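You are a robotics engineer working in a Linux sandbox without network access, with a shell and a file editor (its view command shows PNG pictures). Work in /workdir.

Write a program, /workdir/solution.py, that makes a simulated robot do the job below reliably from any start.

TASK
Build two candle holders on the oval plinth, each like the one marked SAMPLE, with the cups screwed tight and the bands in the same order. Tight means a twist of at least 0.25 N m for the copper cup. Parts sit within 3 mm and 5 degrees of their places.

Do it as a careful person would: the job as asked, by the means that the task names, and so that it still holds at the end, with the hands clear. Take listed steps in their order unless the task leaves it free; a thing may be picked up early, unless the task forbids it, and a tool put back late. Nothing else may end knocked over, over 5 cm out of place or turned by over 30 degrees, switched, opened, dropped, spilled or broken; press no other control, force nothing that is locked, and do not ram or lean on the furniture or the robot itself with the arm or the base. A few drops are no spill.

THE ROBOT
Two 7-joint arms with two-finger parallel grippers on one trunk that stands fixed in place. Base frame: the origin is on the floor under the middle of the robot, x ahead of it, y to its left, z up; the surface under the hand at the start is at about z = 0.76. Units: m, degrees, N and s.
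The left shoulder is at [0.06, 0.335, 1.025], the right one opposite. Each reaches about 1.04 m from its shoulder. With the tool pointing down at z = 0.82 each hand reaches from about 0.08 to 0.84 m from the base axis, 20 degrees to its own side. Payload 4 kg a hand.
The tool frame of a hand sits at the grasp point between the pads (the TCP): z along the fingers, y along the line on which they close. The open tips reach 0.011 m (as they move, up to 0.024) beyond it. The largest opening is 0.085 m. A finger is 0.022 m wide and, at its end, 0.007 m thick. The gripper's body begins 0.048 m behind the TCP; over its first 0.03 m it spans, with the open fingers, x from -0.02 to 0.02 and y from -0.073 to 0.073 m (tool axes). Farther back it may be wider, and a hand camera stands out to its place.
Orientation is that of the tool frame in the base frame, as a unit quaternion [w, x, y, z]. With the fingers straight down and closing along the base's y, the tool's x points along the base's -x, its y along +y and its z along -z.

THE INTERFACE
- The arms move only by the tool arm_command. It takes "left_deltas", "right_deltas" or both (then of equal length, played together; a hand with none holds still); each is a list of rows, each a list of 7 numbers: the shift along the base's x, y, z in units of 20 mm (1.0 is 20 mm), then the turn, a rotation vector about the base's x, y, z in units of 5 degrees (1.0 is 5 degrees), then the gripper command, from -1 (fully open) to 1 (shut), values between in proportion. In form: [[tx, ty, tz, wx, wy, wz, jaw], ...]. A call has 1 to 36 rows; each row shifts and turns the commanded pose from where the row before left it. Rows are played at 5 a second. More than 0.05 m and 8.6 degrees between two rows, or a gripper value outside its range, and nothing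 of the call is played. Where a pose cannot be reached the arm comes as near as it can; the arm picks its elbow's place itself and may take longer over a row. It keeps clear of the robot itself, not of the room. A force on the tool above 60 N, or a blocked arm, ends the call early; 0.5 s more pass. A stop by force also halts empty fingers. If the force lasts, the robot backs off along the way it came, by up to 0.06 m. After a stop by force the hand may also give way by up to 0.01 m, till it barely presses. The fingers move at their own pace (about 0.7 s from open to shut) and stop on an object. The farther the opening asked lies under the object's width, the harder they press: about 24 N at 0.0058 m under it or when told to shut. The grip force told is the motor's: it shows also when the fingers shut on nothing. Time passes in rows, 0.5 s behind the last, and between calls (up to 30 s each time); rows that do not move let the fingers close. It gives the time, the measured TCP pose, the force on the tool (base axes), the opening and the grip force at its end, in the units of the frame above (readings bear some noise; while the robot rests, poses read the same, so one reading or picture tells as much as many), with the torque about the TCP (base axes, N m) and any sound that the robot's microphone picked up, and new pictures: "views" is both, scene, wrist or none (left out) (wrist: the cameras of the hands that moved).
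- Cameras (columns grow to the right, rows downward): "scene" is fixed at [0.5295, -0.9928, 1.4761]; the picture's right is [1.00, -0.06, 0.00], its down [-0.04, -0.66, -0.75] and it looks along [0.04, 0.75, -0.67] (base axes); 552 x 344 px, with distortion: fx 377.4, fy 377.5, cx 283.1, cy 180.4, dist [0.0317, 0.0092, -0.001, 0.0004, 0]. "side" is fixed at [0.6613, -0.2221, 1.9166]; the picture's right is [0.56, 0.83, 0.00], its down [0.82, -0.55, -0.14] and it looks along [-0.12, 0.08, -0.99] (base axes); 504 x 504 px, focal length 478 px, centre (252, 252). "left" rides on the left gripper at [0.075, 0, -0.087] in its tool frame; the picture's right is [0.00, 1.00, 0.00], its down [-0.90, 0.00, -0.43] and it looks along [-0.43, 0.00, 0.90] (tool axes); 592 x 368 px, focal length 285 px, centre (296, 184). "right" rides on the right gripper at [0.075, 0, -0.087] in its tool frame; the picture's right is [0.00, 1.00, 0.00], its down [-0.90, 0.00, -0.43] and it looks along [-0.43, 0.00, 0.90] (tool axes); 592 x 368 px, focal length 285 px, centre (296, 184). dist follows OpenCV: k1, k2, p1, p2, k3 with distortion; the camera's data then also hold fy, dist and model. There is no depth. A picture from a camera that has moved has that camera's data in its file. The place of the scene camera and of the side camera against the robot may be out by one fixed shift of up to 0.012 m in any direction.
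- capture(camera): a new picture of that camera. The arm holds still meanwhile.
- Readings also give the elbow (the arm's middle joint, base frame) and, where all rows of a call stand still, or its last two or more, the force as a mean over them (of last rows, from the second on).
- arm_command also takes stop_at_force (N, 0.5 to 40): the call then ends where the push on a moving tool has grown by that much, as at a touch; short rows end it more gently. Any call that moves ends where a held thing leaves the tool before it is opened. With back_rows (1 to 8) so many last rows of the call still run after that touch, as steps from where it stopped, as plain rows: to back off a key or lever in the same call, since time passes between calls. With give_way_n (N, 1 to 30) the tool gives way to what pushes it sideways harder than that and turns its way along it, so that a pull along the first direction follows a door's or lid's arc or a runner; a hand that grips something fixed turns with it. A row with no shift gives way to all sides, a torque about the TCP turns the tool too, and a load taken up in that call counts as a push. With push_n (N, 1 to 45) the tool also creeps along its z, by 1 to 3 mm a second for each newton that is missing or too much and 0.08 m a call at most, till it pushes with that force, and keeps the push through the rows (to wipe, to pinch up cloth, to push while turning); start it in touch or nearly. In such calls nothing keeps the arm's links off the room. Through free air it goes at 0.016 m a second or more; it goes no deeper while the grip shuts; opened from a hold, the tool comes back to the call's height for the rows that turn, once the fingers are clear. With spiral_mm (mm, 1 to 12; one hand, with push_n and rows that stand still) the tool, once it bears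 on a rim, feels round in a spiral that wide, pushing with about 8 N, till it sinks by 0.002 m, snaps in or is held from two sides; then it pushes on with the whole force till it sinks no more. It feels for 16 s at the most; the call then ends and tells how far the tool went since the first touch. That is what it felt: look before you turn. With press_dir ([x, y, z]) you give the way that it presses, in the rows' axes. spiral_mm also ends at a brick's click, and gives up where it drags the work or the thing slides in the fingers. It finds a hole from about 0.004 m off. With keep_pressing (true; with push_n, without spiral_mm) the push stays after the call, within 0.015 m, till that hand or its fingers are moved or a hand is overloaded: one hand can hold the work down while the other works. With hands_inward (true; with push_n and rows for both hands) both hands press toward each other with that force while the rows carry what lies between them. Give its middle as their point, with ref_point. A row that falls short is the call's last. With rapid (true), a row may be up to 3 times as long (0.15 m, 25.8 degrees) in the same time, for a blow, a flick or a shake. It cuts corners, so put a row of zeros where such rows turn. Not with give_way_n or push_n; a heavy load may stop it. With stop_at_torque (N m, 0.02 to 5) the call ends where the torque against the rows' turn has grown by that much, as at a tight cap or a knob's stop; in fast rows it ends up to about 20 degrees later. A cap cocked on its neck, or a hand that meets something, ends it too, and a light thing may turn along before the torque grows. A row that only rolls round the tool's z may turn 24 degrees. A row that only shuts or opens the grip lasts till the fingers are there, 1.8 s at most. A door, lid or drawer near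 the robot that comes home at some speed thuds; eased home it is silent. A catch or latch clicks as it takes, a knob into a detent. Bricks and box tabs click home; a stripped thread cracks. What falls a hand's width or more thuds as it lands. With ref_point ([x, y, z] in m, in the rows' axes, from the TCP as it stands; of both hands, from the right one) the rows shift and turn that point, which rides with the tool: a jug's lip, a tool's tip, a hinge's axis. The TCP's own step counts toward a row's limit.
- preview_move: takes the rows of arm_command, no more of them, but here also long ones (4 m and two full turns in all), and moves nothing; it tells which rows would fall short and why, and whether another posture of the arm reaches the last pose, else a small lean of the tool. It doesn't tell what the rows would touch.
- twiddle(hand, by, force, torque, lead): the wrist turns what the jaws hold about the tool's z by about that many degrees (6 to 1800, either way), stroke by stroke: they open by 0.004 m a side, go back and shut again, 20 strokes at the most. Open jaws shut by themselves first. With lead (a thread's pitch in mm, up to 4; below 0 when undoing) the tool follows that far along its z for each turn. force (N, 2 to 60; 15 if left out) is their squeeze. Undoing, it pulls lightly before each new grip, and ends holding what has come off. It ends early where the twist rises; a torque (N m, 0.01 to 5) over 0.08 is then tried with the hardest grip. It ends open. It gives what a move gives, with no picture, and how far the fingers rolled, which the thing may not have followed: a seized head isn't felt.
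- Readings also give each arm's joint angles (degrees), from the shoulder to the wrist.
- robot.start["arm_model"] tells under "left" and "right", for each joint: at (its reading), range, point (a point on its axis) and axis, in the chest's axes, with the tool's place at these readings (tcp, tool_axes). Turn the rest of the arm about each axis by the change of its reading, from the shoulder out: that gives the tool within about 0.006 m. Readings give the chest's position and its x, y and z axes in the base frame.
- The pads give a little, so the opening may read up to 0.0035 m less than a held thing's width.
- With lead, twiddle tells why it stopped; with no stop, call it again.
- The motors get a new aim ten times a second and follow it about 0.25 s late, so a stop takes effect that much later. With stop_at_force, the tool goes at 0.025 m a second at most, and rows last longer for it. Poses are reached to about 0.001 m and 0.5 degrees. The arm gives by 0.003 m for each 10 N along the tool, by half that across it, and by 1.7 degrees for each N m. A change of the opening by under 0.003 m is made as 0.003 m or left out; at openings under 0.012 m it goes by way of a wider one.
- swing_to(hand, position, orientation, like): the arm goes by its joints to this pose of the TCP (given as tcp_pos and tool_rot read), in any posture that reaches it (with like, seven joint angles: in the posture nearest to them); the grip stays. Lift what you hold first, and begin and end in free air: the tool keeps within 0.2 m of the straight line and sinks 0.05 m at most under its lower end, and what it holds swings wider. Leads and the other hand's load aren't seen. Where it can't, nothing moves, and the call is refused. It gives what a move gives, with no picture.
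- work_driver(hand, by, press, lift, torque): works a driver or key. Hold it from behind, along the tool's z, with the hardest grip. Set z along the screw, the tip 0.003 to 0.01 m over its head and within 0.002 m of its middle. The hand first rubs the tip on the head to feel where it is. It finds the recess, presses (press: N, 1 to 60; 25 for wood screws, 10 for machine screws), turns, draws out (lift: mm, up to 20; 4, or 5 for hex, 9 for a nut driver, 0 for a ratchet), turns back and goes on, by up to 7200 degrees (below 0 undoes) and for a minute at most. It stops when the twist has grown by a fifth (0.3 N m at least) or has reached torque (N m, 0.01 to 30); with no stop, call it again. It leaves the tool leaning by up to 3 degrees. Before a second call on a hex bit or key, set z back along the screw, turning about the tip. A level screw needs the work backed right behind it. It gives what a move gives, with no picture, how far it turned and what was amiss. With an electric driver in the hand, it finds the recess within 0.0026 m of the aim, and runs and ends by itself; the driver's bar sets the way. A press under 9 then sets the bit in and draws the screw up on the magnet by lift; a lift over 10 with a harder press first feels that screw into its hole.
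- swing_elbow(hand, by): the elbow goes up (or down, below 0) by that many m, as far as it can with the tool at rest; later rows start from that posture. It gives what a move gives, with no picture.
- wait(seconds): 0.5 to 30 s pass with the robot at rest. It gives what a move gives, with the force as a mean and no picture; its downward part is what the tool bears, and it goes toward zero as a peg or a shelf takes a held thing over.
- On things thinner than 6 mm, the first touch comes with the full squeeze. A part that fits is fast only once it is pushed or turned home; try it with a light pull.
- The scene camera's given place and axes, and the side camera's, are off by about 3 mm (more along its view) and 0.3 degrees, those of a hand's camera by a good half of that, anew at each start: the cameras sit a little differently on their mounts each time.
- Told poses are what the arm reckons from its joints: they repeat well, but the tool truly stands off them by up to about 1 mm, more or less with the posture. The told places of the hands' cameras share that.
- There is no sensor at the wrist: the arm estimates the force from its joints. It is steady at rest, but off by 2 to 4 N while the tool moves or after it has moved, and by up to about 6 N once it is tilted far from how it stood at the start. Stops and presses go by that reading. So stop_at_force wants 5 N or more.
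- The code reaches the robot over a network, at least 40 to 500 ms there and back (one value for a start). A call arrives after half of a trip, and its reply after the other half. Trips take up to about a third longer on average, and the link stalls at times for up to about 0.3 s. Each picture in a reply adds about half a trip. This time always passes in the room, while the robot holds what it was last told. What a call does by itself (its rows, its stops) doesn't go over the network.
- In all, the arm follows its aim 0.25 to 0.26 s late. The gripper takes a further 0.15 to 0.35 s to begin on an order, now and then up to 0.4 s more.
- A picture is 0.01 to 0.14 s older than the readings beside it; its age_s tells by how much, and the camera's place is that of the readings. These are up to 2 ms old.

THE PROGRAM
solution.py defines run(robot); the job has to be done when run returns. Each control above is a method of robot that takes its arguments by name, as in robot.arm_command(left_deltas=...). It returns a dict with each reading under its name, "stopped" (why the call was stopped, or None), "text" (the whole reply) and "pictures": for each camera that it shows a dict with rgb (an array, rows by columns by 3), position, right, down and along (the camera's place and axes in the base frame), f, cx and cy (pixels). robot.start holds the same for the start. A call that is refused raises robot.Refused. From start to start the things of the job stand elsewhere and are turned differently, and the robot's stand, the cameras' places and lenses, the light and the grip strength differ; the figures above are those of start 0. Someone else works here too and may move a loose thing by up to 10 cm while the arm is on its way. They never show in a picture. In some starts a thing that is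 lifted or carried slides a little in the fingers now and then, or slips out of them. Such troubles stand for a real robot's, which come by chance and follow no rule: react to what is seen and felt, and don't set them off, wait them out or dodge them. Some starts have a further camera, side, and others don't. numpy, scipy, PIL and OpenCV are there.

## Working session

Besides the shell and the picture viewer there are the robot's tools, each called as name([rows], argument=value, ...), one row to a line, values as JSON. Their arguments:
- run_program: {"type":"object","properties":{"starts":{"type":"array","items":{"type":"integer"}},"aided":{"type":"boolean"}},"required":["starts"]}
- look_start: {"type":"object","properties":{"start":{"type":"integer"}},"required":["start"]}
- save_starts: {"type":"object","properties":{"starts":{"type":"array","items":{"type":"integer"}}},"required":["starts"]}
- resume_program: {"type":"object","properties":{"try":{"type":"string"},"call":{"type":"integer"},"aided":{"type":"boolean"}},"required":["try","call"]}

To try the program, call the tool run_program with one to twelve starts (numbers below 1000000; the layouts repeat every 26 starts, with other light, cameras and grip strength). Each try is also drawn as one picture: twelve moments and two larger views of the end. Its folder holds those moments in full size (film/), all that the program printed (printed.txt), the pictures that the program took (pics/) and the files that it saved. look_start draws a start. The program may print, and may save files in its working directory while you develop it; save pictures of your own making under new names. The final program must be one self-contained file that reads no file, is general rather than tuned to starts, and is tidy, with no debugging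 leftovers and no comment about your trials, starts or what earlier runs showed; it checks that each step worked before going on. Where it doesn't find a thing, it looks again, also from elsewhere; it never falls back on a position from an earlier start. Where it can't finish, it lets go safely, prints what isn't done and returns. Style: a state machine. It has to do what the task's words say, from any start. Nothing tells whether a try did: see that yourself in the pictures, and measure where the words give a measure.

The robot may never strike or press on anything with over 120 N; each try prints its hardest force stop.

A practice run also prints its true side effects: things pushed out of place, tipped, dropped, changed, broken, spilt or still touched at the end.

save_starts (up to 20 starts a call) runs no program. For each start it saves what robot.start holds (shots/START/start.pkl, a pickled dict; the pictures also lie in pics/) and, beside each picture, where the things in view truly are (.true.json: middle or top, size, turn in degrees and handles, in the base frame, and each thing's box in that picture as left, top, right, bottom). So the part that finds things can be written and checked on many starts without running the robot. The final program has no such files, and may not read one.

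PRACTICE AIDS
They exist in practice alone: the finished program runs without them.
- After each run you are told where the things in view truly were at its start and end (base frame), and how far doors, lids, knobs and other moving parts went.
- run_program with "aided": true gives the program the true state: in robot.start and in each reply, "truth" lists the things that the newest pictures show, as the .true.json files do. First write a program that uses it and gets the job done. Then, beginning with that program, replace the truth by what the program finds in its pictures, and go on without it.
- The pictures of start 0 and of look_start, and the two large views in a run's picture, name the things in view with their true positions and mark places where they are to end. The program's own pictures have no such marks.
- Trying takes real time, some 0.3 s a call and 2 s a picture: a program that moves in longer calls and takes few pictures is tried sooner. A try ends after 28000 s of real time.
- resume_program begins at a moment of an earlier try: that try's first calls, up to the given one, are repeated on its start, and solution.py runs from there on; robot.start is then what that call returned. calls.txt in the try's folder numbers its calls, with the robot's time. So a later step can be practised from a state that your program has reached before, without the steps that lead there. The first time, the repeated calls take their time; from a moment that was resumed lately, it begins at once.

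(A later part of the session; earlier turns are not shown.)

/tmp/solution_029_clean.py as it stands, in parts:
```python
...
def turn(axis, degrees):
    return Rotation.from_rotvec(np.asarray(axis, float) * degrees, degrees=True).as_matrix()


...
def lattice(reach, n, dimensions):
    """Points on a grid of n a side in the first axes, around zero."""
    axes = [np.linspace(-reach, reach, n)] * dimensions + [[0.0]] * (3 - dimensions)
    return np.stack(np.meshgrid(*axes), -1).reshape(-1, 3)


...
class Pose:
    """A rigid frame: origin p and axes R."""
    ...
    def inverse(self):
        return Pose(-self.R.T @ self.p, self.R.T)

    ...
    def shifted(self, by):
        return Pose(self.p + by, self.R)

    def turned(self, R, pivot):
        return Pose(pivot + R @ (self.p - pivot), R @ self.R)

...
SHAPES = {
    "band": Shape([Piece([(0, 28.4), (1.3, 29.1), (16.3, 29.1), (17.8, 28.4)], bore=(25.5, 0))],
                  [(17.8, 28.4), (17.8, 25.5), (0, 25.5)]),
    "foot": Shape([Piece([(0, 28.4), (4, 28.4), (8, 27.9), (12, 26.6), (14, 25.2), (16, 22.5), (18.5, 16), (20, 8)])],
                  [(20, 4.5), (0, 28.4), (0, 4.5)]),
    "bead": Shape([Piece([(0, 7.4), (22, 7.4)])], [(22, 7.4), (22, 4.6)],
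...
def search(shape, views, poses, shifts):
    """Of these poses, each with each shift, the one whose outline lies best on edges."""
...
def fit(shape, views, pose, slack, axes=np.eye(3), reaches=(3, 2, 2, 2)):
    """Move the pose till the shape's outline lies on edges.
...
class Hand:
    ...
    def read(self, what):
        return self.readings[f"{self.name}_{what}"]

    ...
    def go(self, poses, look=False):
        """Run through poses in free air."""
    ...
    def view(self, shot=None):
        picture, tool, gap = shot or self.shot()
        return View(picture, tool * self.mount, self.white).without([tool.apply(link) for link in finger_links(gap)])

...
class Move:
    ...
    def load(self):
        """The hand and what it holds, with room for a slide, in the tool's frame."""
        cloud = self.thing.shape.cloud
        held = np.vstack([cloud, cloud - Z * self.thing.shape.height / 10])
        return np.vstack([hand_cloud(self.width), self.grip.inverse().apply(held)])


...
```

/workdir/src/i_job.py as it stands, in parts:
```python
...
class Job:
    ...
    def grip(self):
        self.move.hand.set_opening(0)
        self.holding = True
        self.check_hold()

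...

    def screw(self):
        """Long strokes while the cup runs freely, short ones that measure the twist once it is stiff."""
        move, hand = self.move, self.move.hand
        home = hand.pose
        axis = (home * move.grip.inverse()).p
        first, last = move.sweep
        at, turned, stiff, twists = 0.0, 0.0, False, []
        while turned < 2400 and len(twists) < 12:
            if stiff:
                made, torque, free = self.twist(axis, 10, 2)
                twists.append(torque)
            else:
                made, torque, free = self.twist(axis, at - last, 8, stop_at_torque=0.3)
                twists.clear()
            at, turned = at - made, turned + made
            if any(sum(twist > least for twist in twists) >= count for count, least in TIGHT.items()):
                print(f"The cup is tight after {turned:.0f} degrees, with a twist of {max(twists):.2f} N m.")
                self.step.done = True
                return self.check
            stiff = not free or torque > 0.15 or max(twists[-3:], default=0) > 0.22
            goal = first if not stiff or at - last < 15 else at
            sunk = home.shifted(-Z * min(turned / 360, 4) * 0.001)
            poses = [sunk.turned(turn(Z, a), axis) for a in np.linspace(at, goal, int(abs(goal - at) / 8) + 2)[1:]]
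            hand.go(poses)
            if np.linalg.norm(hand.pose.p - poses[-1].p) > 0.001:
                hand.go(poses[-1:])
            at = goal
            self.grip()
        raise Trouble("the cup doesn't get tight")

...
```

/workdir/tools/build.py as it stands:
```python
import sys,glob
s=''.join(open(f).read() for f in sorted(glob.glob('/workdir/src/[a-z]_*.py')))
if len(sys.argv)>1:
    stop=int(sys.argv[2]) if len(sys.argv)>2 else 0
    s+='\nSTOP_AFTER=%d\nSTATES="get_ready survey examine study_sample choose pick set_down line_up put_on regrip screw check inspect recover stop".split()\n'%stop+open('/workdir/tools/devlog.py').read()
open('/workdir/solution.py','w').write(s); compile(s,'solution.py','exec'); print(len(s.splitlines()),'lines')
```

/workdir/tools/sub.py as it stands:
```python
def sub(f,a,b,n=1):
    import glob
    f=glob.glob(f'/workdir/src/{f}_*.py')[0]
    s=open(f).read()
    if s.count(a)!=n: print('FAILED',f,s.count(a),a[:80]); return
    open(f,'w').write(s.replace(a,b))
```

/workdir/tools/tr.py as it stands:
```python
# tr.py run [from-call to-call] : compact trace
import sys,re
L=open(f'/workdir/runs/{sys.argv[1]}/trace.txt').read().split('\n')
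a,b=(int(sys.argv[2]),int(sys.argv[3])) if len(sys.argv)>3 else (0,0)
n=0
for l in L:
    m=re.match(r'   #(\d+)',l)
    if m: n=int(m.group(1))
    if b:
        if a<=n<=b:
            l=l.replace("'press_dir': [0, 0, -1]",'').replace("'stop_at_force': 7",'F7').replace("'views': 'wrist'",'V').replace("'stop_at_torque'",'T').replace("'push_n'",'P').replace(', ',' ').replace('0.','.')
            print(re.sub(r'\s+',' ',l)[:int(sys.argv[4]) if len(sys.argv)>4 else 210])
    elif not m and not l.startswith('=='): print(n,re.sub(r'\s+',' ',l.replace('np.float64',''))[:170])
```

```bash
cd /workdir && python3 tools/tr.py 030_start3020 128 205 170
```

```text
 #128 t=467 l n=1 p [.7415 .0342 .9518] F [.0 1.3 -3.5] T [-.39 -.04 -.08] gap .0483 q [9 52 -36 56 35 56 -18] 
 #129 t=468 l n=2 p [.7409 .0354 .9308] F [.5 .3 -1.3] T [-.15 .17 .04] gap .0483 q [9 52 -35 59 36 52 -18] 
 #130 t=469 l n=1 p [.7421 .0341 .9314] F [.9 .1 -2.3] T [-.14 .13 .03] gap .0483 q [10 53 -35 57 36 54 -18] 
 #131 t=472 l n=10 {V F7} p [.7427 .0364 .9234] F [3.4 .0 -1.9] T [-.19 .2 .01] gap .0483 q [8 53 -36 59 38 52 -20] 
 fit see_hold cup p [.746 .035 .8217] moved [-.2 .2 -.2] tilt .1 sup .80
 fit see_hold cup p [.7457 .0348 .8216] moved [-.5 . -.3] tilt .2 sup .81
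 fit see_hold cup p [.7398 .0376 .8208] moved [-1.1 .4 -.3] tilt 3.5 sup .85
 fit see_hold cup p [.7458 .0344 .8206] moved [ .5 -.8 .7] tilt .5 sup .69
 fit see_hold cup p [.7397 .0376 .8208] moved [ 4.2 -1.9 .3] tilt 3.5 sup .85
 fit see_hold cup p [.7413 .0369 .8036] moved [-.3 .1 -.3] tilt .0 sup .61
 fit see_hold cup p [.7398 .0376 .8122] moved [-1.1 .5 .2] tilt 3.4 sup .64
 fit see_hold cup p [.7413 .0369 .8036] moved [-.3 .1 -.3] tilt .0 sup .61
 fit see_hold cup p [.7413 .0369 .8036] moved [-.3 .1 -.3] tilt .1 sup .61
== screw ('cup' -1)
 #132 t=476 l n=6 {P: 11 T: .3} p [.7446 .0383 .9232] F [.0 .9 1.0] T [.1 .23 .17] gap .0483 q [-1 65 -56 44 34 67 38] 
 #133 t=478 l n=1 p [.7447 .0383 .9232] F [-1.0 -.1 .6] T [.0 -.05 .15] gap .0628 q [-1 65 -56 44 34 67 38] 
 #134 t=482 l n=12 p [.741 .0329 .9202] F [-1.0 1.9 -1.1] T [-.35 -.1 -.2] gap .0628 q [26 57 -16 44 36 68 -65] 
 #135 t=484 l n=1 p [.7431 .0335 .9244] F [.1 2.5 -1.2] T [-.44 .07 -.16] gap .0628 q [26 57 -16 44 36 69 -64] 
 #136 t=486 l n=1 p [.7432 .0331 .9246] F [.0 1.9 -1.9] T [-.53 -.02 -.13] gap .0483 q [26 57 -16 43 36 69 -65] 
 #137 t=492 l n=12 {P: 11 T: .3} p [.7459 .0382 .9241] F [1.1 1.6 1.3] T [-.41 .2 .12] gap .0483 q [0 64 -54 43 31 67 38] 
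 #138 t=494 l n=1 p [.746 .0382 .9242] F [-.1 1.5 -.7] T [-.35 -.1 .08] gap .0628 q [0 64 -54 43 31 67 39] 
 #139 t=497 l n=12 p [.7408 .033 .9204] F [-.1 1.7 -.5] T [-.29 -.06 -.18] gap .0628 q [27 57 -14 44 33 68 -63] 
 #140 t=498 l n=1 p [.7419 .0334 .9217] F [-.1 2.7 -1.3] T [-.39 -.05 -.18] gap .0628 q [27 57 -13 44 34 68 -64] 
 #141 t=500 l n=1 p [.7421 .0324 .9229] F [2.1 .8 -.9] T [-.43 .06 -.13] gap .0483 q [27 57 -13 44 34 68 -64] 
 #142 t=504 l n=12 {P: 11 T: .3} p [.7453 .04 .9225] F [1.6 .4 11.0] T [-.29 .22 .01] gap .0483 q [0 64 -52 44 29 66 39] 
 #143 t=506 l n=1 p [.7453 .0401 .9224] F [.7 1.8 .0] T [-.28 .01 -.01] gap .0628 q [0 64 -52 44 29 66 40] 
 #144 t=509 l n=12 p [.7406 .0333 .9205] F [.4 .7 -.2] T [-.11 .11 .01] gap .0628 q [28 57 -12 44 32 68 -63] 
 #145 t=510 l n=1 p [.7427 .0345 .9224] F [-.4 1.4 .0] T [-.29 -.02 -.05] gap .0628 q [28 57 -12 44 32 68 -63] 
 #146 t=512 l n=1 p [.7429 .033 .9234] F [1.7 -.1 .2] T [-.22 .04 -.03] gap .0488 q [28 57 -12 44 32 68 -63] 
 #147 t=516 l n=12 {P: 11 T: .3} p [.7457 .0389 .9233] F [1.8 .8 1.2] T [-.33 .34 -.1] gap .0488 q [1 63 -50 43 28 67 40] 
 #148 t=518 l n=1 p [.7457 .0389 .923] F [.9 1.1 -1.2] T [-.17 .08 -.05] gap .0628 q [1 63 -50 43 28 67 40] 
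 #149 t=521 l n=12 p [.7408 .0338 .9195] F [-1.1 .1 .1] T [-.12 .01 -.01] gap .0628 q [28 56 -10 45 30 67 -63] 
 #150 t=522 l n=1 p [.743 .0338 .9234] F [.3 2.7 -1.5] T [-.45 .1 -.26] gap .0628 q [28 57 -9 44 30 68 -62] 
 #151 t=524 l n=1 p [.7431 .033 .9235] F [1.5 -.8 -.7] T [-.24 -.01 -.2] gap .0488 q [28 57 -9 44 30 68 -62] 
 #152 t=528 l n=12 {P: 11 T: .3} p [.7453 .039 .9234] F [1.5 .5 1.7] T [-.17 .09 .07] gap .0488 q [1 63 -49 44 26 65 40] 
 #153 t=530 l n=1 p [.7453 .039 .9233] F [-.9 .3 -.4] T [-.12 -.2 .09] gap .0628 q [1 63 -49 44 26 65 40] 
 #154 t=533 l n=12 p [.7406 .0334 .9198] F [.3 2.2 .4] T [-.43 .14 -.03] gap .0628 q [29 56 -8 44 28 67 -62] 
 #155 t=535 l n=1 p [.7425 .033 .9222] F [1.0 2.1 .2] T [-.27 .2 -.06] gap .0628 q [29 57 -7 44 29 67 -62] 
 #156 t=537 l n=1 p [.7426 .0326 .9224] F [2.3 .3 -.1] T [-.24 .13 -.11] gap .0488 q [29 57 -7 44 29 67 -62] 
 #157 t=541 l n=12 {P: 11 T: .3} p [.7457 .0394 .9222] F [1.7 -.9 1.3] T [-.07 .13 .08] gap .0488 q [1 63 -48 44 25 65 41] 
 #158 t=543 l n=1 p [.7457 .0394 .9221] F [-.4 -.3 -.6] T [-.08 -.11 .04] gap .0628 q [1 63 -48 44 25 65 41] 
 #159 t=546 l n=12 p [.7406 .0325 .9201] F [-.9 1.2 -.9] T [-.22 -.11 -.04] gap .0628 q [30 56 -5 44 25 66 -60] 
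 #160 t=547 l n=1 p [.7434 .0344 .9223] F [.9 2.1 -1.4] T [-.36 .08 -.1] gap .0628 q [30 56 -4 44 26 66 -61] 
 #161 t=549 l n=1 p [.7435 .0335 .9221] F [3.0 -.3 .1] T [-.21 .11 -.08] gap .0488 q [30 56 -4 44 26 66 -61] 
 #162 t=552 l n=12 {P: 11 T: .3} p [.7459 .0394 .9217] F [1.1 1.0 11.5] T [-.06 .34 .02] gap .0488 q [1 62 -45 44 23 65 42] 
 #163 t=554 l n=1 p [.746 .0396 .9217] F [.7 .1 -.1] T [.03 .01 -.01] gap .0628 q [1 62 -45 44 22 65 42] 
 #164 t=558 l n=12 p [.7414 .0331 .9189] F [-.2 1.3 -1.0] T [-.2 -.01 -.13] gap .0628 q [31 56 -2 44 23 66 -60] 
 #165 t=560 l n=1 p [.7417 .0329 .9216] F [-.2 2.1 -.2] T [-.42 .1 -.12] gap .0628 q [31 56 -2 45 23 65 -60] 
 #166 t=562 l n=1 p [.7418 .0329 .922] F [1.0 .5 -1.0] T [-.44 -.05 -.16] gap .0488 q [31 56 -2 45 23 65 -60] 
 #167 t=566 l n=12 {P: 11 T: .3} p [.7457 .041 .9214] F [-.2 1.3 1.6] T [-.3 .17 .04] gap .0488 q [2 62 -43 44 20 64 43] 
 #168 t=569 l n=1 p [.745 .0394 .9219] F [.1 .8 -.9] T [-.27 -.03 .02] gap .0628 q [2 62 -43 43 20 65 43] 
 #169 t=572 l n=12 p [.7416 .0332 .9184] F [.1 2.4 -.4] T [-.44 .0 -.24] gap .0628 q [32 56 1 45 21 64 -59] 
 #170 t=574 l n=1 p [.7423 .034 .9209] F [.0 2.6 -2.4] T [-.42 -.08 -.19] gap .0628 q [32 56 1 44 20 65 -59] 
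 #171 t=576 l n=1 p [.7424 .0331 .9205] F [1.7 -.2 -.7] T [-.27 .08 -.07] gap .0488 q [32 56 1 44 21 66 -59] 
 #172 t=579 l n=12 {P: 11 T: .3} p [.7461 .0407 .9202] F [1.0 1.5 11.3] T [-.15 .37 .11] gap .0488 q [2 61 -41 44 18 64 44] 
 #173 t=581 l n=1 p [.746 .0407 .9201] F [.0 -.1 -.2] T [-.04 .02 .1] gap .0628 q [2 61 -41 44 18 64 44] 
 #174 t=585 l n=12 p [.741 .0333 .9181] F [1.1 2.6 -.2] T [-.41 .2 -.17] gap .0628 q [32 56 3 46 19 64 -58] 
 #175 t=587 l n=1 p [.7425 .0325 .9215] F [-1.1 2.2 -.8] T [-.37 -.02 -.17] gap .0628 q [32 56 3 43 19 66 -58] 
 #176 t=590 l n=1 p [.7425 .033 .9219] F [-.1 1.3 -.5] T [-.2 .12 -.08] gap .0488 q [32 56 3 43 19 66 -58] 
 #177 t=593 l n=12 {P: 11 T: .3} p [.7472 .0409 .9217] F [2.8 4.7 11.1] T [-.38 .32 -.05] gap .0488 q [3 61 -39 44 17 64 44] 
 #178 t=596 l n=1 p [.7472 .0412 .9216] F [-.3 -.2 -1.8] T [-.19 -.1 .03] gap .0628 q [3 61 -39 44 17 64 44] 
 #179 t=599 l n=12 p [.7388 .0295 .9173] F [.9 2.0 -.2] T [-.31 .18 -.03] gap .0628 q [33 56 4 44 17 65 -57] 
 #180 t=600 l n=1 p [.7427 .0335 .9207] F [.1 1.3 -1.1] T [-.26 -.09 -.06] gap .0628 q [33 56 5 44 18 65 -58] 
 #181 t=602 l n=1 p [.7437 .0339 .9212] F [3.6 -.7 -1.4] T [-.26 -.14 -.11] gap .0488 q [33 56 5 44 18 65 -58] 
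 #182 t=607 l n=12 {P: 11 T: .3} p [.7487 .042 .921] F [2.8 5.2 11.9] T [-.31 .05 .01] gap .0488 q [2 61 -39 44 16 63 45] 
 #183 t=608 l n=1 p [.7491 .0416 .9207] F [.7 .7 -.8] T [-.24 .07 .05] gap .0633 q [2 61 -39 44 15 63 45] 
 #184 t=612 l n=12 p [.7372 .0289 .918] F [1.2 1.3 -.9] T [-.2 .18 -.12] gap .0633 q [33 56 4 44 16 65 -56] 
 #185 t=613 l n=1 p [.7426 .0342 .921] F [.2 1.2 .3] T [-.24 .13 -.15] gap .0633 q [33 56 5 45 17 65 -57] 
 #186 t=615 l n=1 p [.7433 .0325 .9215] F [2.2 -.2 .1] T [-.22 .2 -.25] gap .0488 q [33 56 5 44 17 65 -58] 
 #187 t=620 l n=12 {P: 11 T: .3} p [.7481 .0433 .9212] F [1.2 1.7 -1.4] T [-.43 .09 .02] gap .0488 q [2 60 -38 45 15 63 45] row 12 (left hand): the torque grew by the amo
 #188 t=622 l n=1 p [.7481 .0432 .9212] F [.6 .6 -.8] T [-.17 .06 .04] gap .0633 q [2 60 -38 45 15 63 45] 
 #189 t=625 l n=12 p [.7423 .0339 .9202] F [.4 1.9 -.3] T [-.34 .21 -.09] gap .0633 q [34 56 6 44 16 65 -57] 
 #190 t=627 l n=1 p [.7422 .032 .9208] F [2.1 .1 -.7] T [-.25 .17 -.08] gap .0488 q [34 56 6 45 16 64 -57] 
 #191 t=629 l n=5 {P: 11 } p [.7419 .0334 .9208] F [-3.7 3.1 12.3] T [-.08 .35 -.07] gap .0488 q [31 53 3 51 16 58 -48] 
 #192 t=632 l n=1 p [.7418 .0335 .9208] F [.8 1.3 .0] T [-.32 .2 -.07] gap .0633 q [31 53 3 51 16 58 -48] 
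 #193 t=633 l n=2 p [.7422 .0339 .9162] F [.2 2.2 -1.0] T [-.29 .09 -.14] gap .0633 q [33 56 6 45 16 65 -56] 
 #194 t=634 l n=1 p [.7429 .0333 .9205] F [.1 1.9 -.4] T [-.25 .13 -.1] gap .0633 q [34 56 7 44 16 65 -57] 
 #195 t=636 l n=1 p [.743 .0324 .9208] F [2.5 .5 .1] T [-.37 .22 -.12] gap .0488 q [34 56 7 44 16 65 -57] 
 #196 t=641 l n=12 {P: 11 T: .3} p [.7489 .0433 .9202] F [5.4 4.2 11.5] T [-.14 .27 .1] gap .0483 q [3 60 -37 44 14 64 46] 
 #197 t=643 l n=1 p [.7489 .0433 .9202] F [.5 .8 .2] T [-.1 .11 -.03] gap .0628 q [3 60 -37 44 14 64 46] 
 #198 t=646 l n=12 p [.7366 .0287 .9161] F [.5 1.6 -.9] T [-.21 .16 -.22] gap .0628 q [34 56 7 46 14 64 -56] 
 #199 t=647 l n=1 p [.7426 .0342 .9199] F [1.0 1.6 -1.5] T [-.19 .01 -.17] gap .0628 q [34 57 7 43 14 66 -56] 
 #200 t=650 l n=1 p [.7436 .0321 .9218] F [2.2 .3 -.1] T [-.16 -.03 -.16] gap .0488 q [34 56 8 44 14 65 -56] 
 #201 t=654 l n=12 {P: 11 T: .3} p [.7483 .0425 .9213] F [7.5 2.4 1.3] T [-.54 .34 .08] gap .0488 q [3 60 -36 44 13 63 46] 
 #202 t=656 l n=1 p [.7483 .0426 .9213] F [-.6 .3 -1.2] T [-.13 -.13 .02] gap .0633 q [3 60 -36 44 13 63 46] 
 #203 t=659 l n=12 p [.7365 .0296 .9149] F [1.0 1.6 -1.2] T [-.26 .17 -.15] gap .0633 q [34 56 8 46 13 64 -56] 
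 #204 t=660 l n=1 p [.7424 .0352 .9199] F [.7 2.7 -1.8] T [-.52 .07 -.22] gap .0633 q [34 56 8 44 13 65 -56] 
 #205 t=662 l n=1 p [.7427 .0323 .9203] F [.1 2.8 -.7] T [-.4 -.07 -.21] gap .0633 q [34 56 9 44 14 65 -56] 
```

```bash
cd /workdir && ls runs/030_start3020/film runs/029_start3020/film; cat tools/grid.py; python3 - <<'E'
import pickle,numpy as np
L=pickle.load(open('runs/030_start3020/log.pkl','rb'))
for e in L:
    if e['what']=='truth' and 120<e['call']<300:
        for t in e['truth']:
            if 'plinth' in str(t.get('name','')) : print(e['call'],{k:t[k] for k in t if k not in('box',)})
E
```

```text
runs/029_start3020/film:
00_0s.png
01_61s.png
02_115s.png
03_166s.png
04_243s.png
05_347s.png
06_429s.png
07_598s.png
08_834s.png
09_1030s.png
10_1208s.png
11_1385s.png

runs/030_start3020/film:
00_0s.png
01_61s.png
02_116s.png
03_175s.png
04_256s.png
05_366s.png
06_457s.png
07_632s.png
08_870s.png
09_1076s.png
10_1259s.png
11_1464s.png
import sys,cv2,numpy as np
# grid.py out cols scale files...
out,cols,sc=sys.argv[1],int(sys.argv[2]),float(sys.argv[3])
ims=[]
for f in sys.argv[4:]:
    crop=None
    if '@' in f: f,c=f.split('@'); crop=[int(v) for v in c.split(',')]
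    i=cv2.imread(f)
    if crop: i=i[crop[1]:crop[3],crop[0]:crop[2]]
    i=cv2.resize(i,None,fx=sc,fy=sc,interpolation=cv2.INTER_CUBIC if sc>1 else cv2.INTER_AREA)
    cv2.putText(i,f.split('/')[-1][:-4],(3,14),0,0.45,(0,255,255),1)
    ims.append(i)
H=max(i.shape[0] for i in ims);W=max(i.shape[1] for i in ims)
ims=[cv2.copyMakeBorder(i,0,H-i.shape[0],0,W-i.shape[1],0) for i in ims]
while len(ims)%cols: ims.append(ims[0]*0)
cv2.imwrite(out,np.vstack([np.hstack(ims[i:i+cols]) for i in range(0,len(ims),cols)]))
122 {'name': 'oval plinth', 'centre': [0.691, 0.033, 0.794], 'size': [0.198, 0.086, 0.067], 'yaw': -179.0, 'tilt': 0, 'foot_top_z': [0.76, 0.827]}
127 {'name': 'oval plinth', 'centre': [0.691, 0.033, 0.794], 'size': [0.198, 0.086, 0.067], 'yaw': -179.0, 'tilt': 0, 'foot_top_z': [0.76, 0.827]}
131 {'name': 'oval plinth', 'centre': [0.69, 0.034, 0.794], 'size': [0.198, 0.086, 0.067], 'yaw': -179.0, 'tilt': 0, 'foot_top_z': [0.76, 0.827]}
257 {'name': 'oval plinth', 'centre': [0.71, 0.049, 0.794], 'size': [0.198, 0.086, 0.067], 'yaw': 158.0, 'tilt': 0, 'foot_top_z': [0.76, 0.827]}
259 {'name': 'oval plinth', 'centre': [0.71, 0.049, 0.794], 'size': [0.198, 0.086, 0.067], 'yaw': 158.0, 'tilt': 0, 'foot_top_z': [0.76, 0.827]}
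264 {'name': 'oval plinth', 'centre': [0.71, 0.049, 0.794], 'size': [0.198, 0.086, 0.067], 'yaw': 158.0, 'tilt': 0, 'foot_top_z': [0.76, 0.827]}
268 {'name': 'oval plinth', 'centre': [0.71, 0.049, 0.794], 'size': [0.198, 0.086, 0.067], 'yaw': 158.0, 'tilt': 0, 'foot_top_z': [0.76, 0.827]}
272 {'name': 'oval plinth', 'centre': [0.71, 0.049, 0.794], 'size': [0.198, 0.086, 0.067], 'yaw': 158.0, 'tilt': 0, 'foot_top_z': [0.76, 0.827]}
274 {'name': 'oval plinth', 'centre': [0.71, 0.049, 0.794], 'size': [0.198, 0.086, 0.067], 'yaw': 158.0, 'tilt': 0, 'foot_top_z': [0.76, 0.827]}
279 {'name': 'oval plinth', 'centre': [0.71, 0.049, 0.794], 'size': [0.198, 0.086, 0.067], 'yaw': 158.0, 'tilt': 0, 'foot_top_z': [0.76, 0.827]}
283 {'name': 'oval plinth', 'centre': [0.71, 0.049, 0.794], 'size': [0.198, 0.086, 0.067], 'yaw': 158.0, 'tilt': 0, 'foot_top_z': [0.76, 0.827]}
287 {'name': 'oval plinth', 'centre': [0.71, 0.049, 0.794], 'size': [0.198, 0.086, 0.067], 'yaw': 158.0, 'tilt': 0, 'foot_top_z': [0.76, 0.827]}
289 {'name': 'oval plinth', 'centre': [0.71, 0.049, 0.794], 'size': [0.198, 0.086, 0.067], 'yaw': 158.0, 'tilt': 0, 'foot_top_z': [0.76, 0.827]}
294 {'name': 'oval plinth', 'centre': [0.71, 0.049, 0.794], 'size': [0.198, 0.086, 0.067], 'yaw': 158.0, 'tilt': 0, 'foot_top_z': [0.76, 0.827]}
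298 {'name': 'oval plinth', 'centre': [0.71, 0.049, 0.794], 'size': [0.198, 0.086, 0.067], 'yaw': 158.0, 'tilt': 0, 'foot_top_z': [0.76, 0.827]}
```

```bash
cd /workdir && cat > tools/drift.py <<'E'
import sys,re,glob,numpy as np,pickle
# per screw: tilt, sweep, planned axis, where the cup and plinth were seen afterwards
for d in sorted(sum((glob.glob(f'/workdir/runs/{p}*') for p in sys.argv[1:]),[])):
    try: L=open(d+'/trace.txt').read().split('\n')
    except: continue
    mv=None;st=None;n=0;pl=None;res=[]
    for l in L:
        l=l.replace('np.float64','')
        if l.startswith('  move') and ' cup ' in l: mv=l
        if l.startswith('== screw'): st='screw';n=0
        elif l.startswith('== check') and st=='screw': st='check'
        elif l.startswith('=='): st=None
        if st=='screw' and 'push_n' in l: n+=1
        if 'fit see_holder plinth' in l: pl=np.array(re.search(r'p \[(.*?)\]',l).group(1).split(),float)
        if st=='check' and 'see_swivel' in l: pl2=np.array(re.search(r'p \[(.*?)\]',l).group(1).split(),float)
        if st=='check' and 'see_seated cup' in l:
            p=np.array(re.search(r'p \[(.*?)\]',l).group(1).split(),float)
            e=np.array(re.search(r'-> \[(.*?)\]',mv).group(1).split(),float)
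            a=lambda c,r: np.degrees(np.arctan2(*(r-c)[1::-1]))
            print(d[-13:],mv.split()[1][0],'rod',e[:2].round(3),re.search(r'tilt \S+',mv).group(0),re.findall(r'\((-?[\d.]+)\)',mv),'strokes',n,'shift',((p-e)*1000)[:2].round(1),'swivel %.0f'%((a(pl2,p)-a(pl,e)+180)%360-180),'plinth dir %.0f'%a(pl,e)); st=None
E
python3 tools/drift.py 022 023 025 026 027 028 030
```

```text
s/022_start29 r rod [ 0.589 -0.1  ] tilt 0 ['165.0', '-120.0'] strokes 9 shift [-1.2  2.2] swivel -1 plinth dir -89
s/022_start29 l rod [0.59  0.009] tilt 0 ['120.0', '-165.0'] strokes 12 shift [1.1 0.4] swivel -2 plinth dir 92
s/022_start42 r rod [ 0.684 -0.206] tilt 15 ['105.0', '-105.0'] strokes 11 shift [-1.1  0.1] swivel -1 plinth dir -87
s/022_start42 r rod [ 0.679 -0.097] tilt 0 ['165.0', '-120.0'] strokes 12 shift [4.7 1.1] swivel -4 plinth dir 94
s/022_start49 r rod [0.667 0.01 ] tilt 15 ['60.0', '-60.0'] strokes 17 shift [2.5 1.6] swivel -3 plinth dir 86
s/022_start49 r rod [ 0.654 -0.096] tilt 0 ['165.0', '-120.0'] strokes 8 shift [ 2.2 -0.7] swivel 4 plinth dir -100
s/022_start60 l rod [0.596 0.149] tilt 0 ['120.0', '-165.0'] strokes 7 shift [2.3 0.1] swivel -1 plinth dir 82
s/022_start60 l rod [0.583 0.039] tilt 0 ['120.0', '-165.0'] strokes 7 shift [ 1.5 -0.8] swivel 0 plinth dir -97
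s/023_start57 r rod [ 0.574 -0.048] tilt 0 ['165.0', '-120.0'] strokes 10 shift [3.1 0.1] swivel -2 plinth dir 68
s/023_start57 r rod [ 0.535 -0.148] tilt 0 ['165.0', '-120.0'] strokes 11 shift [-1.2 -0.4] swivel -0 plinth dir -112
s/023_start61 l rod [ 0.678 -0.003] tilt 15 ['60.0', '-60.0'] strokes 28 shift [ 2.2 -1.9] swivel -0 plinth dir 81
s/023_start62 r rod [ 0.71  -0.184] tilt 0 ['165.0', '-120.0'] strokes 8 shift [0.8 0.5] swivel 0 plinth dir -79
s/023_start62 r rod [ 0.69  -0.077] tilt 15 ['75.0', '-75.0'] strokes 13 shift [2.2 2.6] swivel -2 plinth dir 103
s/023_start64 r rod [0.669 0.01 ] tilt 15 ['60.0', '-60.0'] strokes 24 shift [4.1 8.3] swivel -10 plinth dir 81
s/023_start64 r rod [ 0.638 -0.085] tilt 0 ['165.0', '-120.0'] strokes 8 shift [ 0.1 -0.4] swivel 1 plinth dir -109
s/025_start92 r rod [ 0.601 -0.006] tilt 0 ['165.0', '-120.0'] strokes 9 shift [3.6 1.9] swivel -3 plinth dir 88
s/026_start71 r rod [0.734 0.026] tilt 25 ['45.0', '-45.0'] strokes 23 shift [4.7 3. ] swivel -16 plinth dir 86
s/026_start73 r rod [ 0.612 -0.058] tilt 0 ['120.0', '-165.0'] strokes 10 shift [ 1.6 -0.9] swivel -1 plinth dir 88
s/026_start73 r rod [ 0.609 -0.168] tilt 0 ['165.0', '-120.0'] strokes 8 shift [ 0.5 -0.1] swivel -1 plinth dir -92
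s/026_start74 r rod [ 0.69  -0.151] tilt 0 ['135.0', '-150.0'] strokes 8 shift [ 4.4 -0.5] swivel -9 plinth dir -91
s/026_start76 r rod [ 0.642 -0.1  ] tilt 0 ['120.0', '-165.0'] strokes 12 shift [ 1.1 -2.7] swivel 0 plinth dir -90
s/026_start76 l rod [0.642 0.007] tilt 0 ['120.0', '-165.0'] strokes 8 shift [0.8 3.9] swivel -0 plinth dir 89
027_start1014 r rod [ 0.658 -0.12 ] tilt 0 ['165.0', '-120.0'] strokes 8 shift [ 0.7 -1.6] swivel 0 plinth dir 89
027_start1014 r rod [ 0.657 -0.23 ] tilt 25 ['135.0', '-75.0'] strokes 12 shift [1.  1.5] swivel 0 plinth dir -91
027_start1028 r rod [ 0.6   -0.008] tilt 0 ['165.0', '-120.0'] strokes 16 shift [3.3 0.8] swivel -2 plinth dir 89
027_start1028 r rod [ 0.595 -0.116] tilt 0 ['165.0', '-120.0'] strokes 16 shift [ 3.  -2.7] swivel 2 plinth dir -92
027_start1031 r rod [ 0.721 -0.198] tilt 15 ['75.0', '-75.0'] strokes 12 shift [ 0.3 -1.5] swivel -0 plinth dir -88
027_start1031 r rod [ 0.718 -0.09 ] tilt 15 ['60.0', '-60.0'] strokes 14 shift [3.5 2.6] swivel -3 plinth dir 92
027_start1032 r rod [ 0.703 -0.008] tilt 15 ['45.0', '-45.0'] strokes 23 shift [3.5 0.2] swivel -3 plinth dir 86
027_start1032 r rod [ 0.695 -0.116] tilt 15 ['90.0', '-90.0'] strokes 14 shift [ 0.8 -0.3] swivel -2 plinth dir -94
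027_start1033 l rod [0.733 0.026] tilt 25 ['60.0', '-60.0'] strokes 14 shift [1.7 1. ] swivel -1 plinth dir 86
027_start1033 r rod [ 0.726 -0.083] tilt 15 ['60.0', '-60.0'] strokes 16 shift [ 2.8 -2.8] swivel 3 plinth dir -94
027_start1035 r rod [ 0.611 -0.059] tilt 0 ['165.0', '-120.0'] strokes 11 shift [2.6 1.4] swivel -3 plinth dir 90
027_start1035 r rod [ 0.609 -0.168] tilt 0 ['165.0', '-120.0'] strokes 8 shift [ 0.7 -0.9] swivel 0 plinth dir -91
027_start1036 r rod [ 0.69  -0.151] tilt 15 ['90.0', '-90.0'] strokes 11 shift [-2.4  0.9] swivel -3 plinth dir -88
027_start1036 r rod [ 0.689 -0.043] tilt 15 ['75.0', '-75.0'] strokes 14 shift [0.8 2.1] swivel -0 plinth dir 89
027_start1038 l rod [0.639 0.01 ] tilt 0 ['120.0', '-165.0'] strokes 7 shift [2.2 1.1] swivel -1 plinth dir 90
027_start1038 r rod [ 0.64 -0.1 ] tilt 0 ['165.0', '-120.0'] strokes 7 shift [-0.3 -0.3] swivel 0 plinth dir -90
027_start1039 r rod [ 0.572 -0.243] tilt 0 ['165.0', '-120.0'] strokes 7 shift [-1.5  0.6] swivel -1 plinth dir -89
027_start1039 r rod [ 0.57  -0.133] tilt 0 ['165.0', '-120.0'] strokes 7 shift [ 1.4 -0.9] swivel -1 plinth dir 91
028_start2003 r rod [ 0.639 -0.15 ] tilt 0 ['165.0', '-120.0'] strokes 15 shift [0.1 1.6] swivel 0 plinth dir -90
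028_start2003 r rod [ 0.64 -0.04] tilt 15 ['90.0', '-90.0'] strokes 14 shift [-0.4  0.4] swivel 0 plinth dir 89
028_start2005 r rod [ 0.588 -0.101] tilt 0 ['165.0', '-120.0'] strokes 8 shift [1.1 1.7] swivel 1 plinth dir -91
028_start2005 r rod [0.589 0.009] tilt 0 ['165.0', '-120.0'] strokes 7 shift [ 1.4 -0.3] swivel -1 plinth dir 90
028_start2007 l rod [ 0.574 -0.048] tilt 0 ['120.0', '-165.0'] strokes 7 shift [ 3.1 -1.8] swivel -3 plinth dir 69
028_start2007 r rod [ 0.533 -0.149] tilt 0 ['165.0', '-120.0'] strokes 7 shift [-0.7 -0.9] swivel 0 plinth dir -114
028_start2008 r rod [ 0.69 -0.15] tilt 0 ['165.0', '-120.0'] strokes 10 shift [0.6 0.5] swivel 0 plinth dir -90
028_start2008 l rod [ 0.69  -0.042] tilt 15 ['45.0', '-45.0'] strokes 30 shift [3.8 3.4] swivel -4 plinth dir 92
028_start2009 r rod [ 0.677 -0.087] tilt 0 ['165.0', '-120.0'] strokes 9 shift [ 2.7 -0.7] swivel -2 plinth dir 89
028_start2009 r rod [ 0.674 -0.196] tilt 0 ['165.0', '-120.0'] strokes 8 shift [ 0.6 -0.8] swivel 1 plinth dir -92
028_start2011 r rod [ 0.68  -0.003] tilt 15 ['60.0', '-60.0'] strokes 16 shift [4.8 0. ] swivel -2 plinth dir 81
028_start2011 r rod [ 0.661 -0.11 ] tilt 0 ['165.0', '-120.0'] strokes 7 shift [2.  0.3] swivel -0 plinth dir -101
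028_start2012 r rod [ 0.712 -0.184] tilt 0 ['165.0', '-120.0'] strokes 9 shift [0.7 0.6] swivel -1 plinth dir -79
028_start2012 r rod [ 0.694 -0.076] tilt 15 ['75.0', '-75.0'] strokes 13 shift [2.8 2.5] swivel -3 plinth dir 100
028_start2013 r rod [ 0.683 -0.013] tilt 15 ['60.0', '-60.0'] strokes 15 shift [0.7 1.6] swivel -1 plinth dir -1
028_start2013 l rod [ 0.574 -0.008] tilt 0 ['120.0', '-165.0'] strokes 8 shift [0.  1.4] swivel -2 plinth dir 178
028_start2014 r rod [0.668 0.011] tilt 15 ['60.0', '-60.0'] strokes 21 shift [2.4 1.4] swivel -3 plinth dir 83
028_start2014 r rod [ 0.652 -0.096] tilt 0 ['165.0', '-120.0'] strokes 8 shift [0.4 0.3] swivel 0 plinth dir -99
028_start2017 r rod [ 0.72  -0.089] tilt 15 ['60.0', '-60.0'] strokes 15 shift [5.1 0.6] swivel -4 plinth dir 88
028_start2017 r rod [ 0.714 -0.199] tilt 0 ['165.0', '-120.0'] strokes 7 shift [0.3 0.9] swivel -2 plinth dir -94
028_start2022 r rod [ 0.639 -0.101] tilt 0 ['165.0', '-120.0'] strokes 8 shift [0.5 2.6] swivel -1 plinth dir -89
028_start2022 l rod [0.64 0.01] tilt 15 ['90.0', '-90.0'] strokes 15 shift [ 1.8 -0.4] swivel -2 plinth dir 91
028_start2025 r rod [0.67  0.009] tilt 15 ['60.0', '-60.0'] strokes 16 shift [2.1 1.1] swivel -2 plinth dir 86
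028_start2025 r rod [ 0.662 -0.098] tilt 0 ['165.0', '-120.0'] strokes 8 shift [-0.6 -1.8] swivel -1 plinth dir -94
030_start3000 r rod [ 0.712 -0.182] tilt 0 ['165.0', '-120.0'] strokes 10 shift [-0.6 -0.4] swivel -3 plinth dir -77
030_start3000 r rod [ 0.693 -0.075] tilt 15 ['75.0', '-75.0'] strokes 15 shift [-0.5 -0.7] swivel 1 plinth dir 98
030_start3020 l rod [0.746 0.033] tilt 25 ['45.0', '-45.0'] strokes 25 shift [17.4 -4.5] swivel -22 plinth dir -0
030_start3020 l rod [0.66 0.07] tilt 0 ['120.0', '-165.0'] strokes 7 shift [-1.6  2.5] swivel 0 plinth dir 156
```

```bash
cd /workdir && ls runs/029_start3000/pics/*.png | sed 's/.*\///' | tr '\n' ' ' | cut -c700-; echo; python3 - <<'E'
import json,glob
for f in sorted(glob.glob('runs/029_start3000/pics/*.json')):
    n=int(f.split('/')[-1][:3])
    if 255<n<340:
        j=json.load(open(f)); print(n,f.split('_')[-1][:1],[round(v,3) for v in j['position']],end=' | ')
E
```

```text
t.png 226_right.png 232_right.png 236_right.png 240_right.png 242_right.png 248_right.png 252_right.png 256_right.png 260_left.png 265_left.png 270_left.png 272_left.png 275_right.png 276_right.png 277_right.png 280_left.png 282_left.png 283_left.png 285_left.png 290_left.png 297_left.png 302_left.png 311_right.png 316_right.png 321_left.png 323_left.png 326_right.png 327_right.png 328_right.png 331_left.png 332_left.png 333_left.png 335_left.png 338_right.png 339_right.png 340_right.png 343_right.png 346_left.png 347_left.png 348_left.png 349_left.png 352_left.png 353_left.png 354_left.png 356_left.png 359_right.png 365_right.png 369_right.png 373_right.png 376_left.png 377_left.png 378_left.png 379_left.png 382_right.png 384_right.png 385_right.png 386_right.png 387_right.png 388_right.png 391_right.png 392_right.png 393_right.png 394_right.png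 400_left.png 401_left.png 402_left.png 403_left.png 405_left.png 406_left.png 409_right.png 411_right.png 412_right.png 414_right.png 415_right.png 416_right.png 418_right.png 421_left.png 423_left.png 424_left.png 425_left.png 428_right.png 429_right.png 430_right.png 431_right.png 434_right.png 436_right.png 439_left.png 440_left.png 441_left.png 442_left.png 445_right.png 446_right.png 447_right.png 448_right.png 449_right.png 450_right.png 454_right.png 455_right.png 456_right.png 457_right.png 461_left.png 462_left.png 463_left.png 464_left.png 

256 r [0.665, -0.338, 1.08] | 260 l [0.769, 0.199, 0.963] | 265 l [0.683, 0.085, 0.935] | 270 l [0.592, 0.201, 1.15] | 272 l [0.59, 0.419, 1.151] | 275 r [0.591, 0.001, 1.15] | 276 r [0.589, -0.22, 1.15] | 277 r [0.589, -0.45, 1.149] | 280 l [0.706, 0.286, 1.045] | 282 l [0.548, 0.133, 1.045] | 283 l [0.671, 0.039, 1.045] | 285 l [0.724, 0.105, 0.963] | 290 l [0.601, 0.145, 0.96] | 297 l [0.602, 0.127, 0.966] | 302 l [0.649, 0.219, 0.859] | 311 r [0.636, 0.138, 1.016] | 316 r [0.676, -0.009, 1.047] | 321 l [0.59, 0.2, 1.151] | 323 l [0.59, 0.419, 1.151] | 326 r [0.591, 0.001, 1.15] | 327 r [0.589, -0.219, 1.15] | 328 r [0.59, -0.45, 1.15] | 331 l [0.606, 0.22, 1.045] | 332 l [0.49, 0.322, 1.045] | 333 l [0.389, 0.109, 1.045] | 335 l [0.539, 0.082, 1.045] | 338 r [0.565, 0.026, 1.044] | 339 r [0.412, 0.041, 1.045] | 
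```

```bash
cd /workdir && P=runs/029_start3000/pics && python3 tools/grid.py view/a.png 3 0.72 $P/265_left.png $P/270_left.png $P/302_left.png $P/311_right.png $P/316_right.png $P/321_left.png $P/326_right.png $P/333_left.png $P/339_right.png; sed -n 300,325p runs/029_start3000/calls.txt | tr '\n' ';'
```

```text
300 1008.5 s arm_command;301 1012.0 s arm_command;302 1031.7 s arm_command;303 1037.3 s arm_command;304 1040.8 s arm_command;305 1044.5 s arm_command;306 1052.4 s arm_command;307 1054.1 s arm_command;308 1078.0 s arm_command;309 1078.1 s preview_move;310 1084.3 s arm_command;311 1085.7 s arm_command;312 1086.5 s arm_command;313 1089.1 s arm_command;314 1091.0 s arm_command;315 1095.0 s arm_command;316 1097.0 s arm_command;317 1098.1 s arm_command;318 1099.7 s arm_command;319 1102.7 s arm_command;320 1104.2 s arm_command;321 1105.4 s arm_command;322 1107.0 s arm_command;323 1112.4 s arm_command;324 1118.1 s arm_command;325 1119.0 s arm_command;
```

View /workdir/view/a.png

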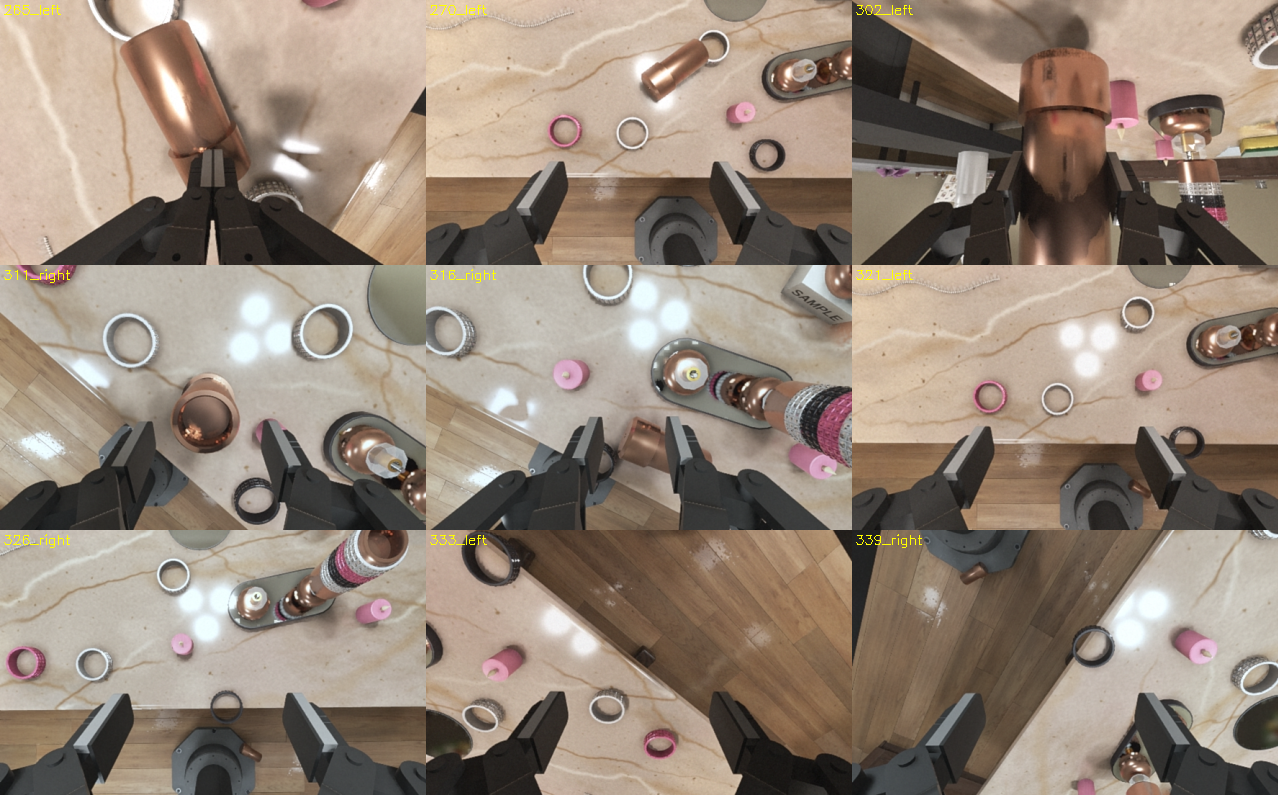

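```bash
cd /workdir && cat tools/sub.py && python3 - <<'E'
exec(open('/workdir/tools/sub.py').read())
sub('i','''    def screw(self):
        """Long strokes while the cup runs freely, short ones that measure the twist once it is stiff."""
        move, hand = self.move, self.move.hand
        home = hand.pose
        axis = (home * move.grip.inverse()).p
        first, last = move.sweep
''','''    def see_drift(self, axis):
        """How far the last picture shows the cup, between the open fingers, to stand beside this place."""
        shape, views = SHAPES["cup"], [self.move.hand.view()]
        pose = search(shape, views, [Pose(axis)], lattice(0.006, 13, 2))
        pose, support = fit(shape, views, pose, (2, 2, 1, 0, 0, 0))
        return (pose.p - axis) * [1, 1, 0] * (support > 0.5)

    def reach_back(self, axis, at, goal):
        """Turn the open hand about the cup from one angle to the other, and grip it where it now stands.

        Returns the cup's place.
        """
        hand = self.move.hand
        angles = np.linspace(at, goal, int(abs(goal - at) / 8) + 2)[1:]
        poses = [Pose(axis, turn(Z, a)) * self.move.grip for a in angles]
        hand.go(poses, look=True)
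        drift = self.see_drift(axis)
        self.plinth.pose = self.plinth.pose.shifted(drift)
        if np.linalg.norm(hand.pose.p - poses[-1].p - drift) > 0.001:
            hand.go([poses[-1].shifted(drift)])
        self.grip()
        return axis + drift

    def screw(self):
        """Long strokes while the cup runs freely, short ones that measure the twist once it is stiff."""
        move, hand = self.move, self.move.hand
        axis = (hand.pose * move.grip.inverse()).p
        height, move.grip = axis[2], Pose(axis).inverse() * hand.pose
        first, last = move.sweep
''')
sub('i','''            sunk = home.shifted(-Z * min(turned / 360, 4) * 0.001)
            poses = [sunk.turned(turn(Z, a), axis) for a in np.linspace(at, goal, int(abs(goal - at) / 8) + 2)[1:]]
            hand.go(poses)
            if np.linalg.norm(hand.pose.p - poses[-1].p) > 0.001:
                hand.go(poses[-1:])
            at = goal
            self.grip()
''','''            axis[2] = height - min(turned / 360, 4) * 0.001
            axis, at = self.reach_back(axis, at, goal), goal
''')
E
grep -n "move.grip" src/i_job.py | sed -n 1,40p | cut -c1-150; python3 tools/build.py dev 5
```

```text
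def sub(f,a,b,n=1):
    import glob
    f=glob.glob(f'/workdir/src/{f}_*.py')[0]
    s=open(f).read()
    if s.count(a)!=n: print('FAILED',f,s.count(a),a[:80]); return
    open(f,'w').write(s.replace(a,b))
340:        self.travel(hand, over(move.start * move.grip, 0.05), look=True, margin=0.02)
357:        if Room(new).clearance((move.start * move.grip).apply(hand_cloud(hand.opening))) < 0.003:
366:        tool = move.start * move.grip
371:        move.grip = move.first_grip = move.start.inverse() * hand.pose
377:        shape, pose, views = move.thing.shape, hand.pose * move.grip.inverse(), [hand.view().behind(self.stacked())]
389:        move.grip = pose.inverse() * hand.pose
394:        self.travel(hand, (move.end * move.grip).shifted(0.015 * Z), look=True)
396:        tool = move.end * move.grip
436:        self.travel(hand, viewpoint(move.end, step.kind) * move.grip, look=True)
451:        tool = entry * move.grip
462:        lowest = (move.end * move.grip).p[2] + 0.001
475:        rise = TABLE + ENTRIES[self.step.kind] + 0.012 - (hand.pose * self.move.grip.inverse()).p[2]
489:        self.travel(hand, over(move.start * move.grip, 0.05))
522:        poses = [Pose(axis, turn(Z, a)) * self.move.grip for a in angles]
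534:        axis = (hand.pose * move.grip.inverse()).p
535:        height, move.grip = axis[2], Pose(axis).inverse() * hand.pose
605:            if move.builds and not step.begun and apart((hand.pose * move.grip.inverse()).p, move.end.p) < 0.006:
616:        hand, tool = self.move.hand, self.move.start * self.move.grip
1890 lines
```

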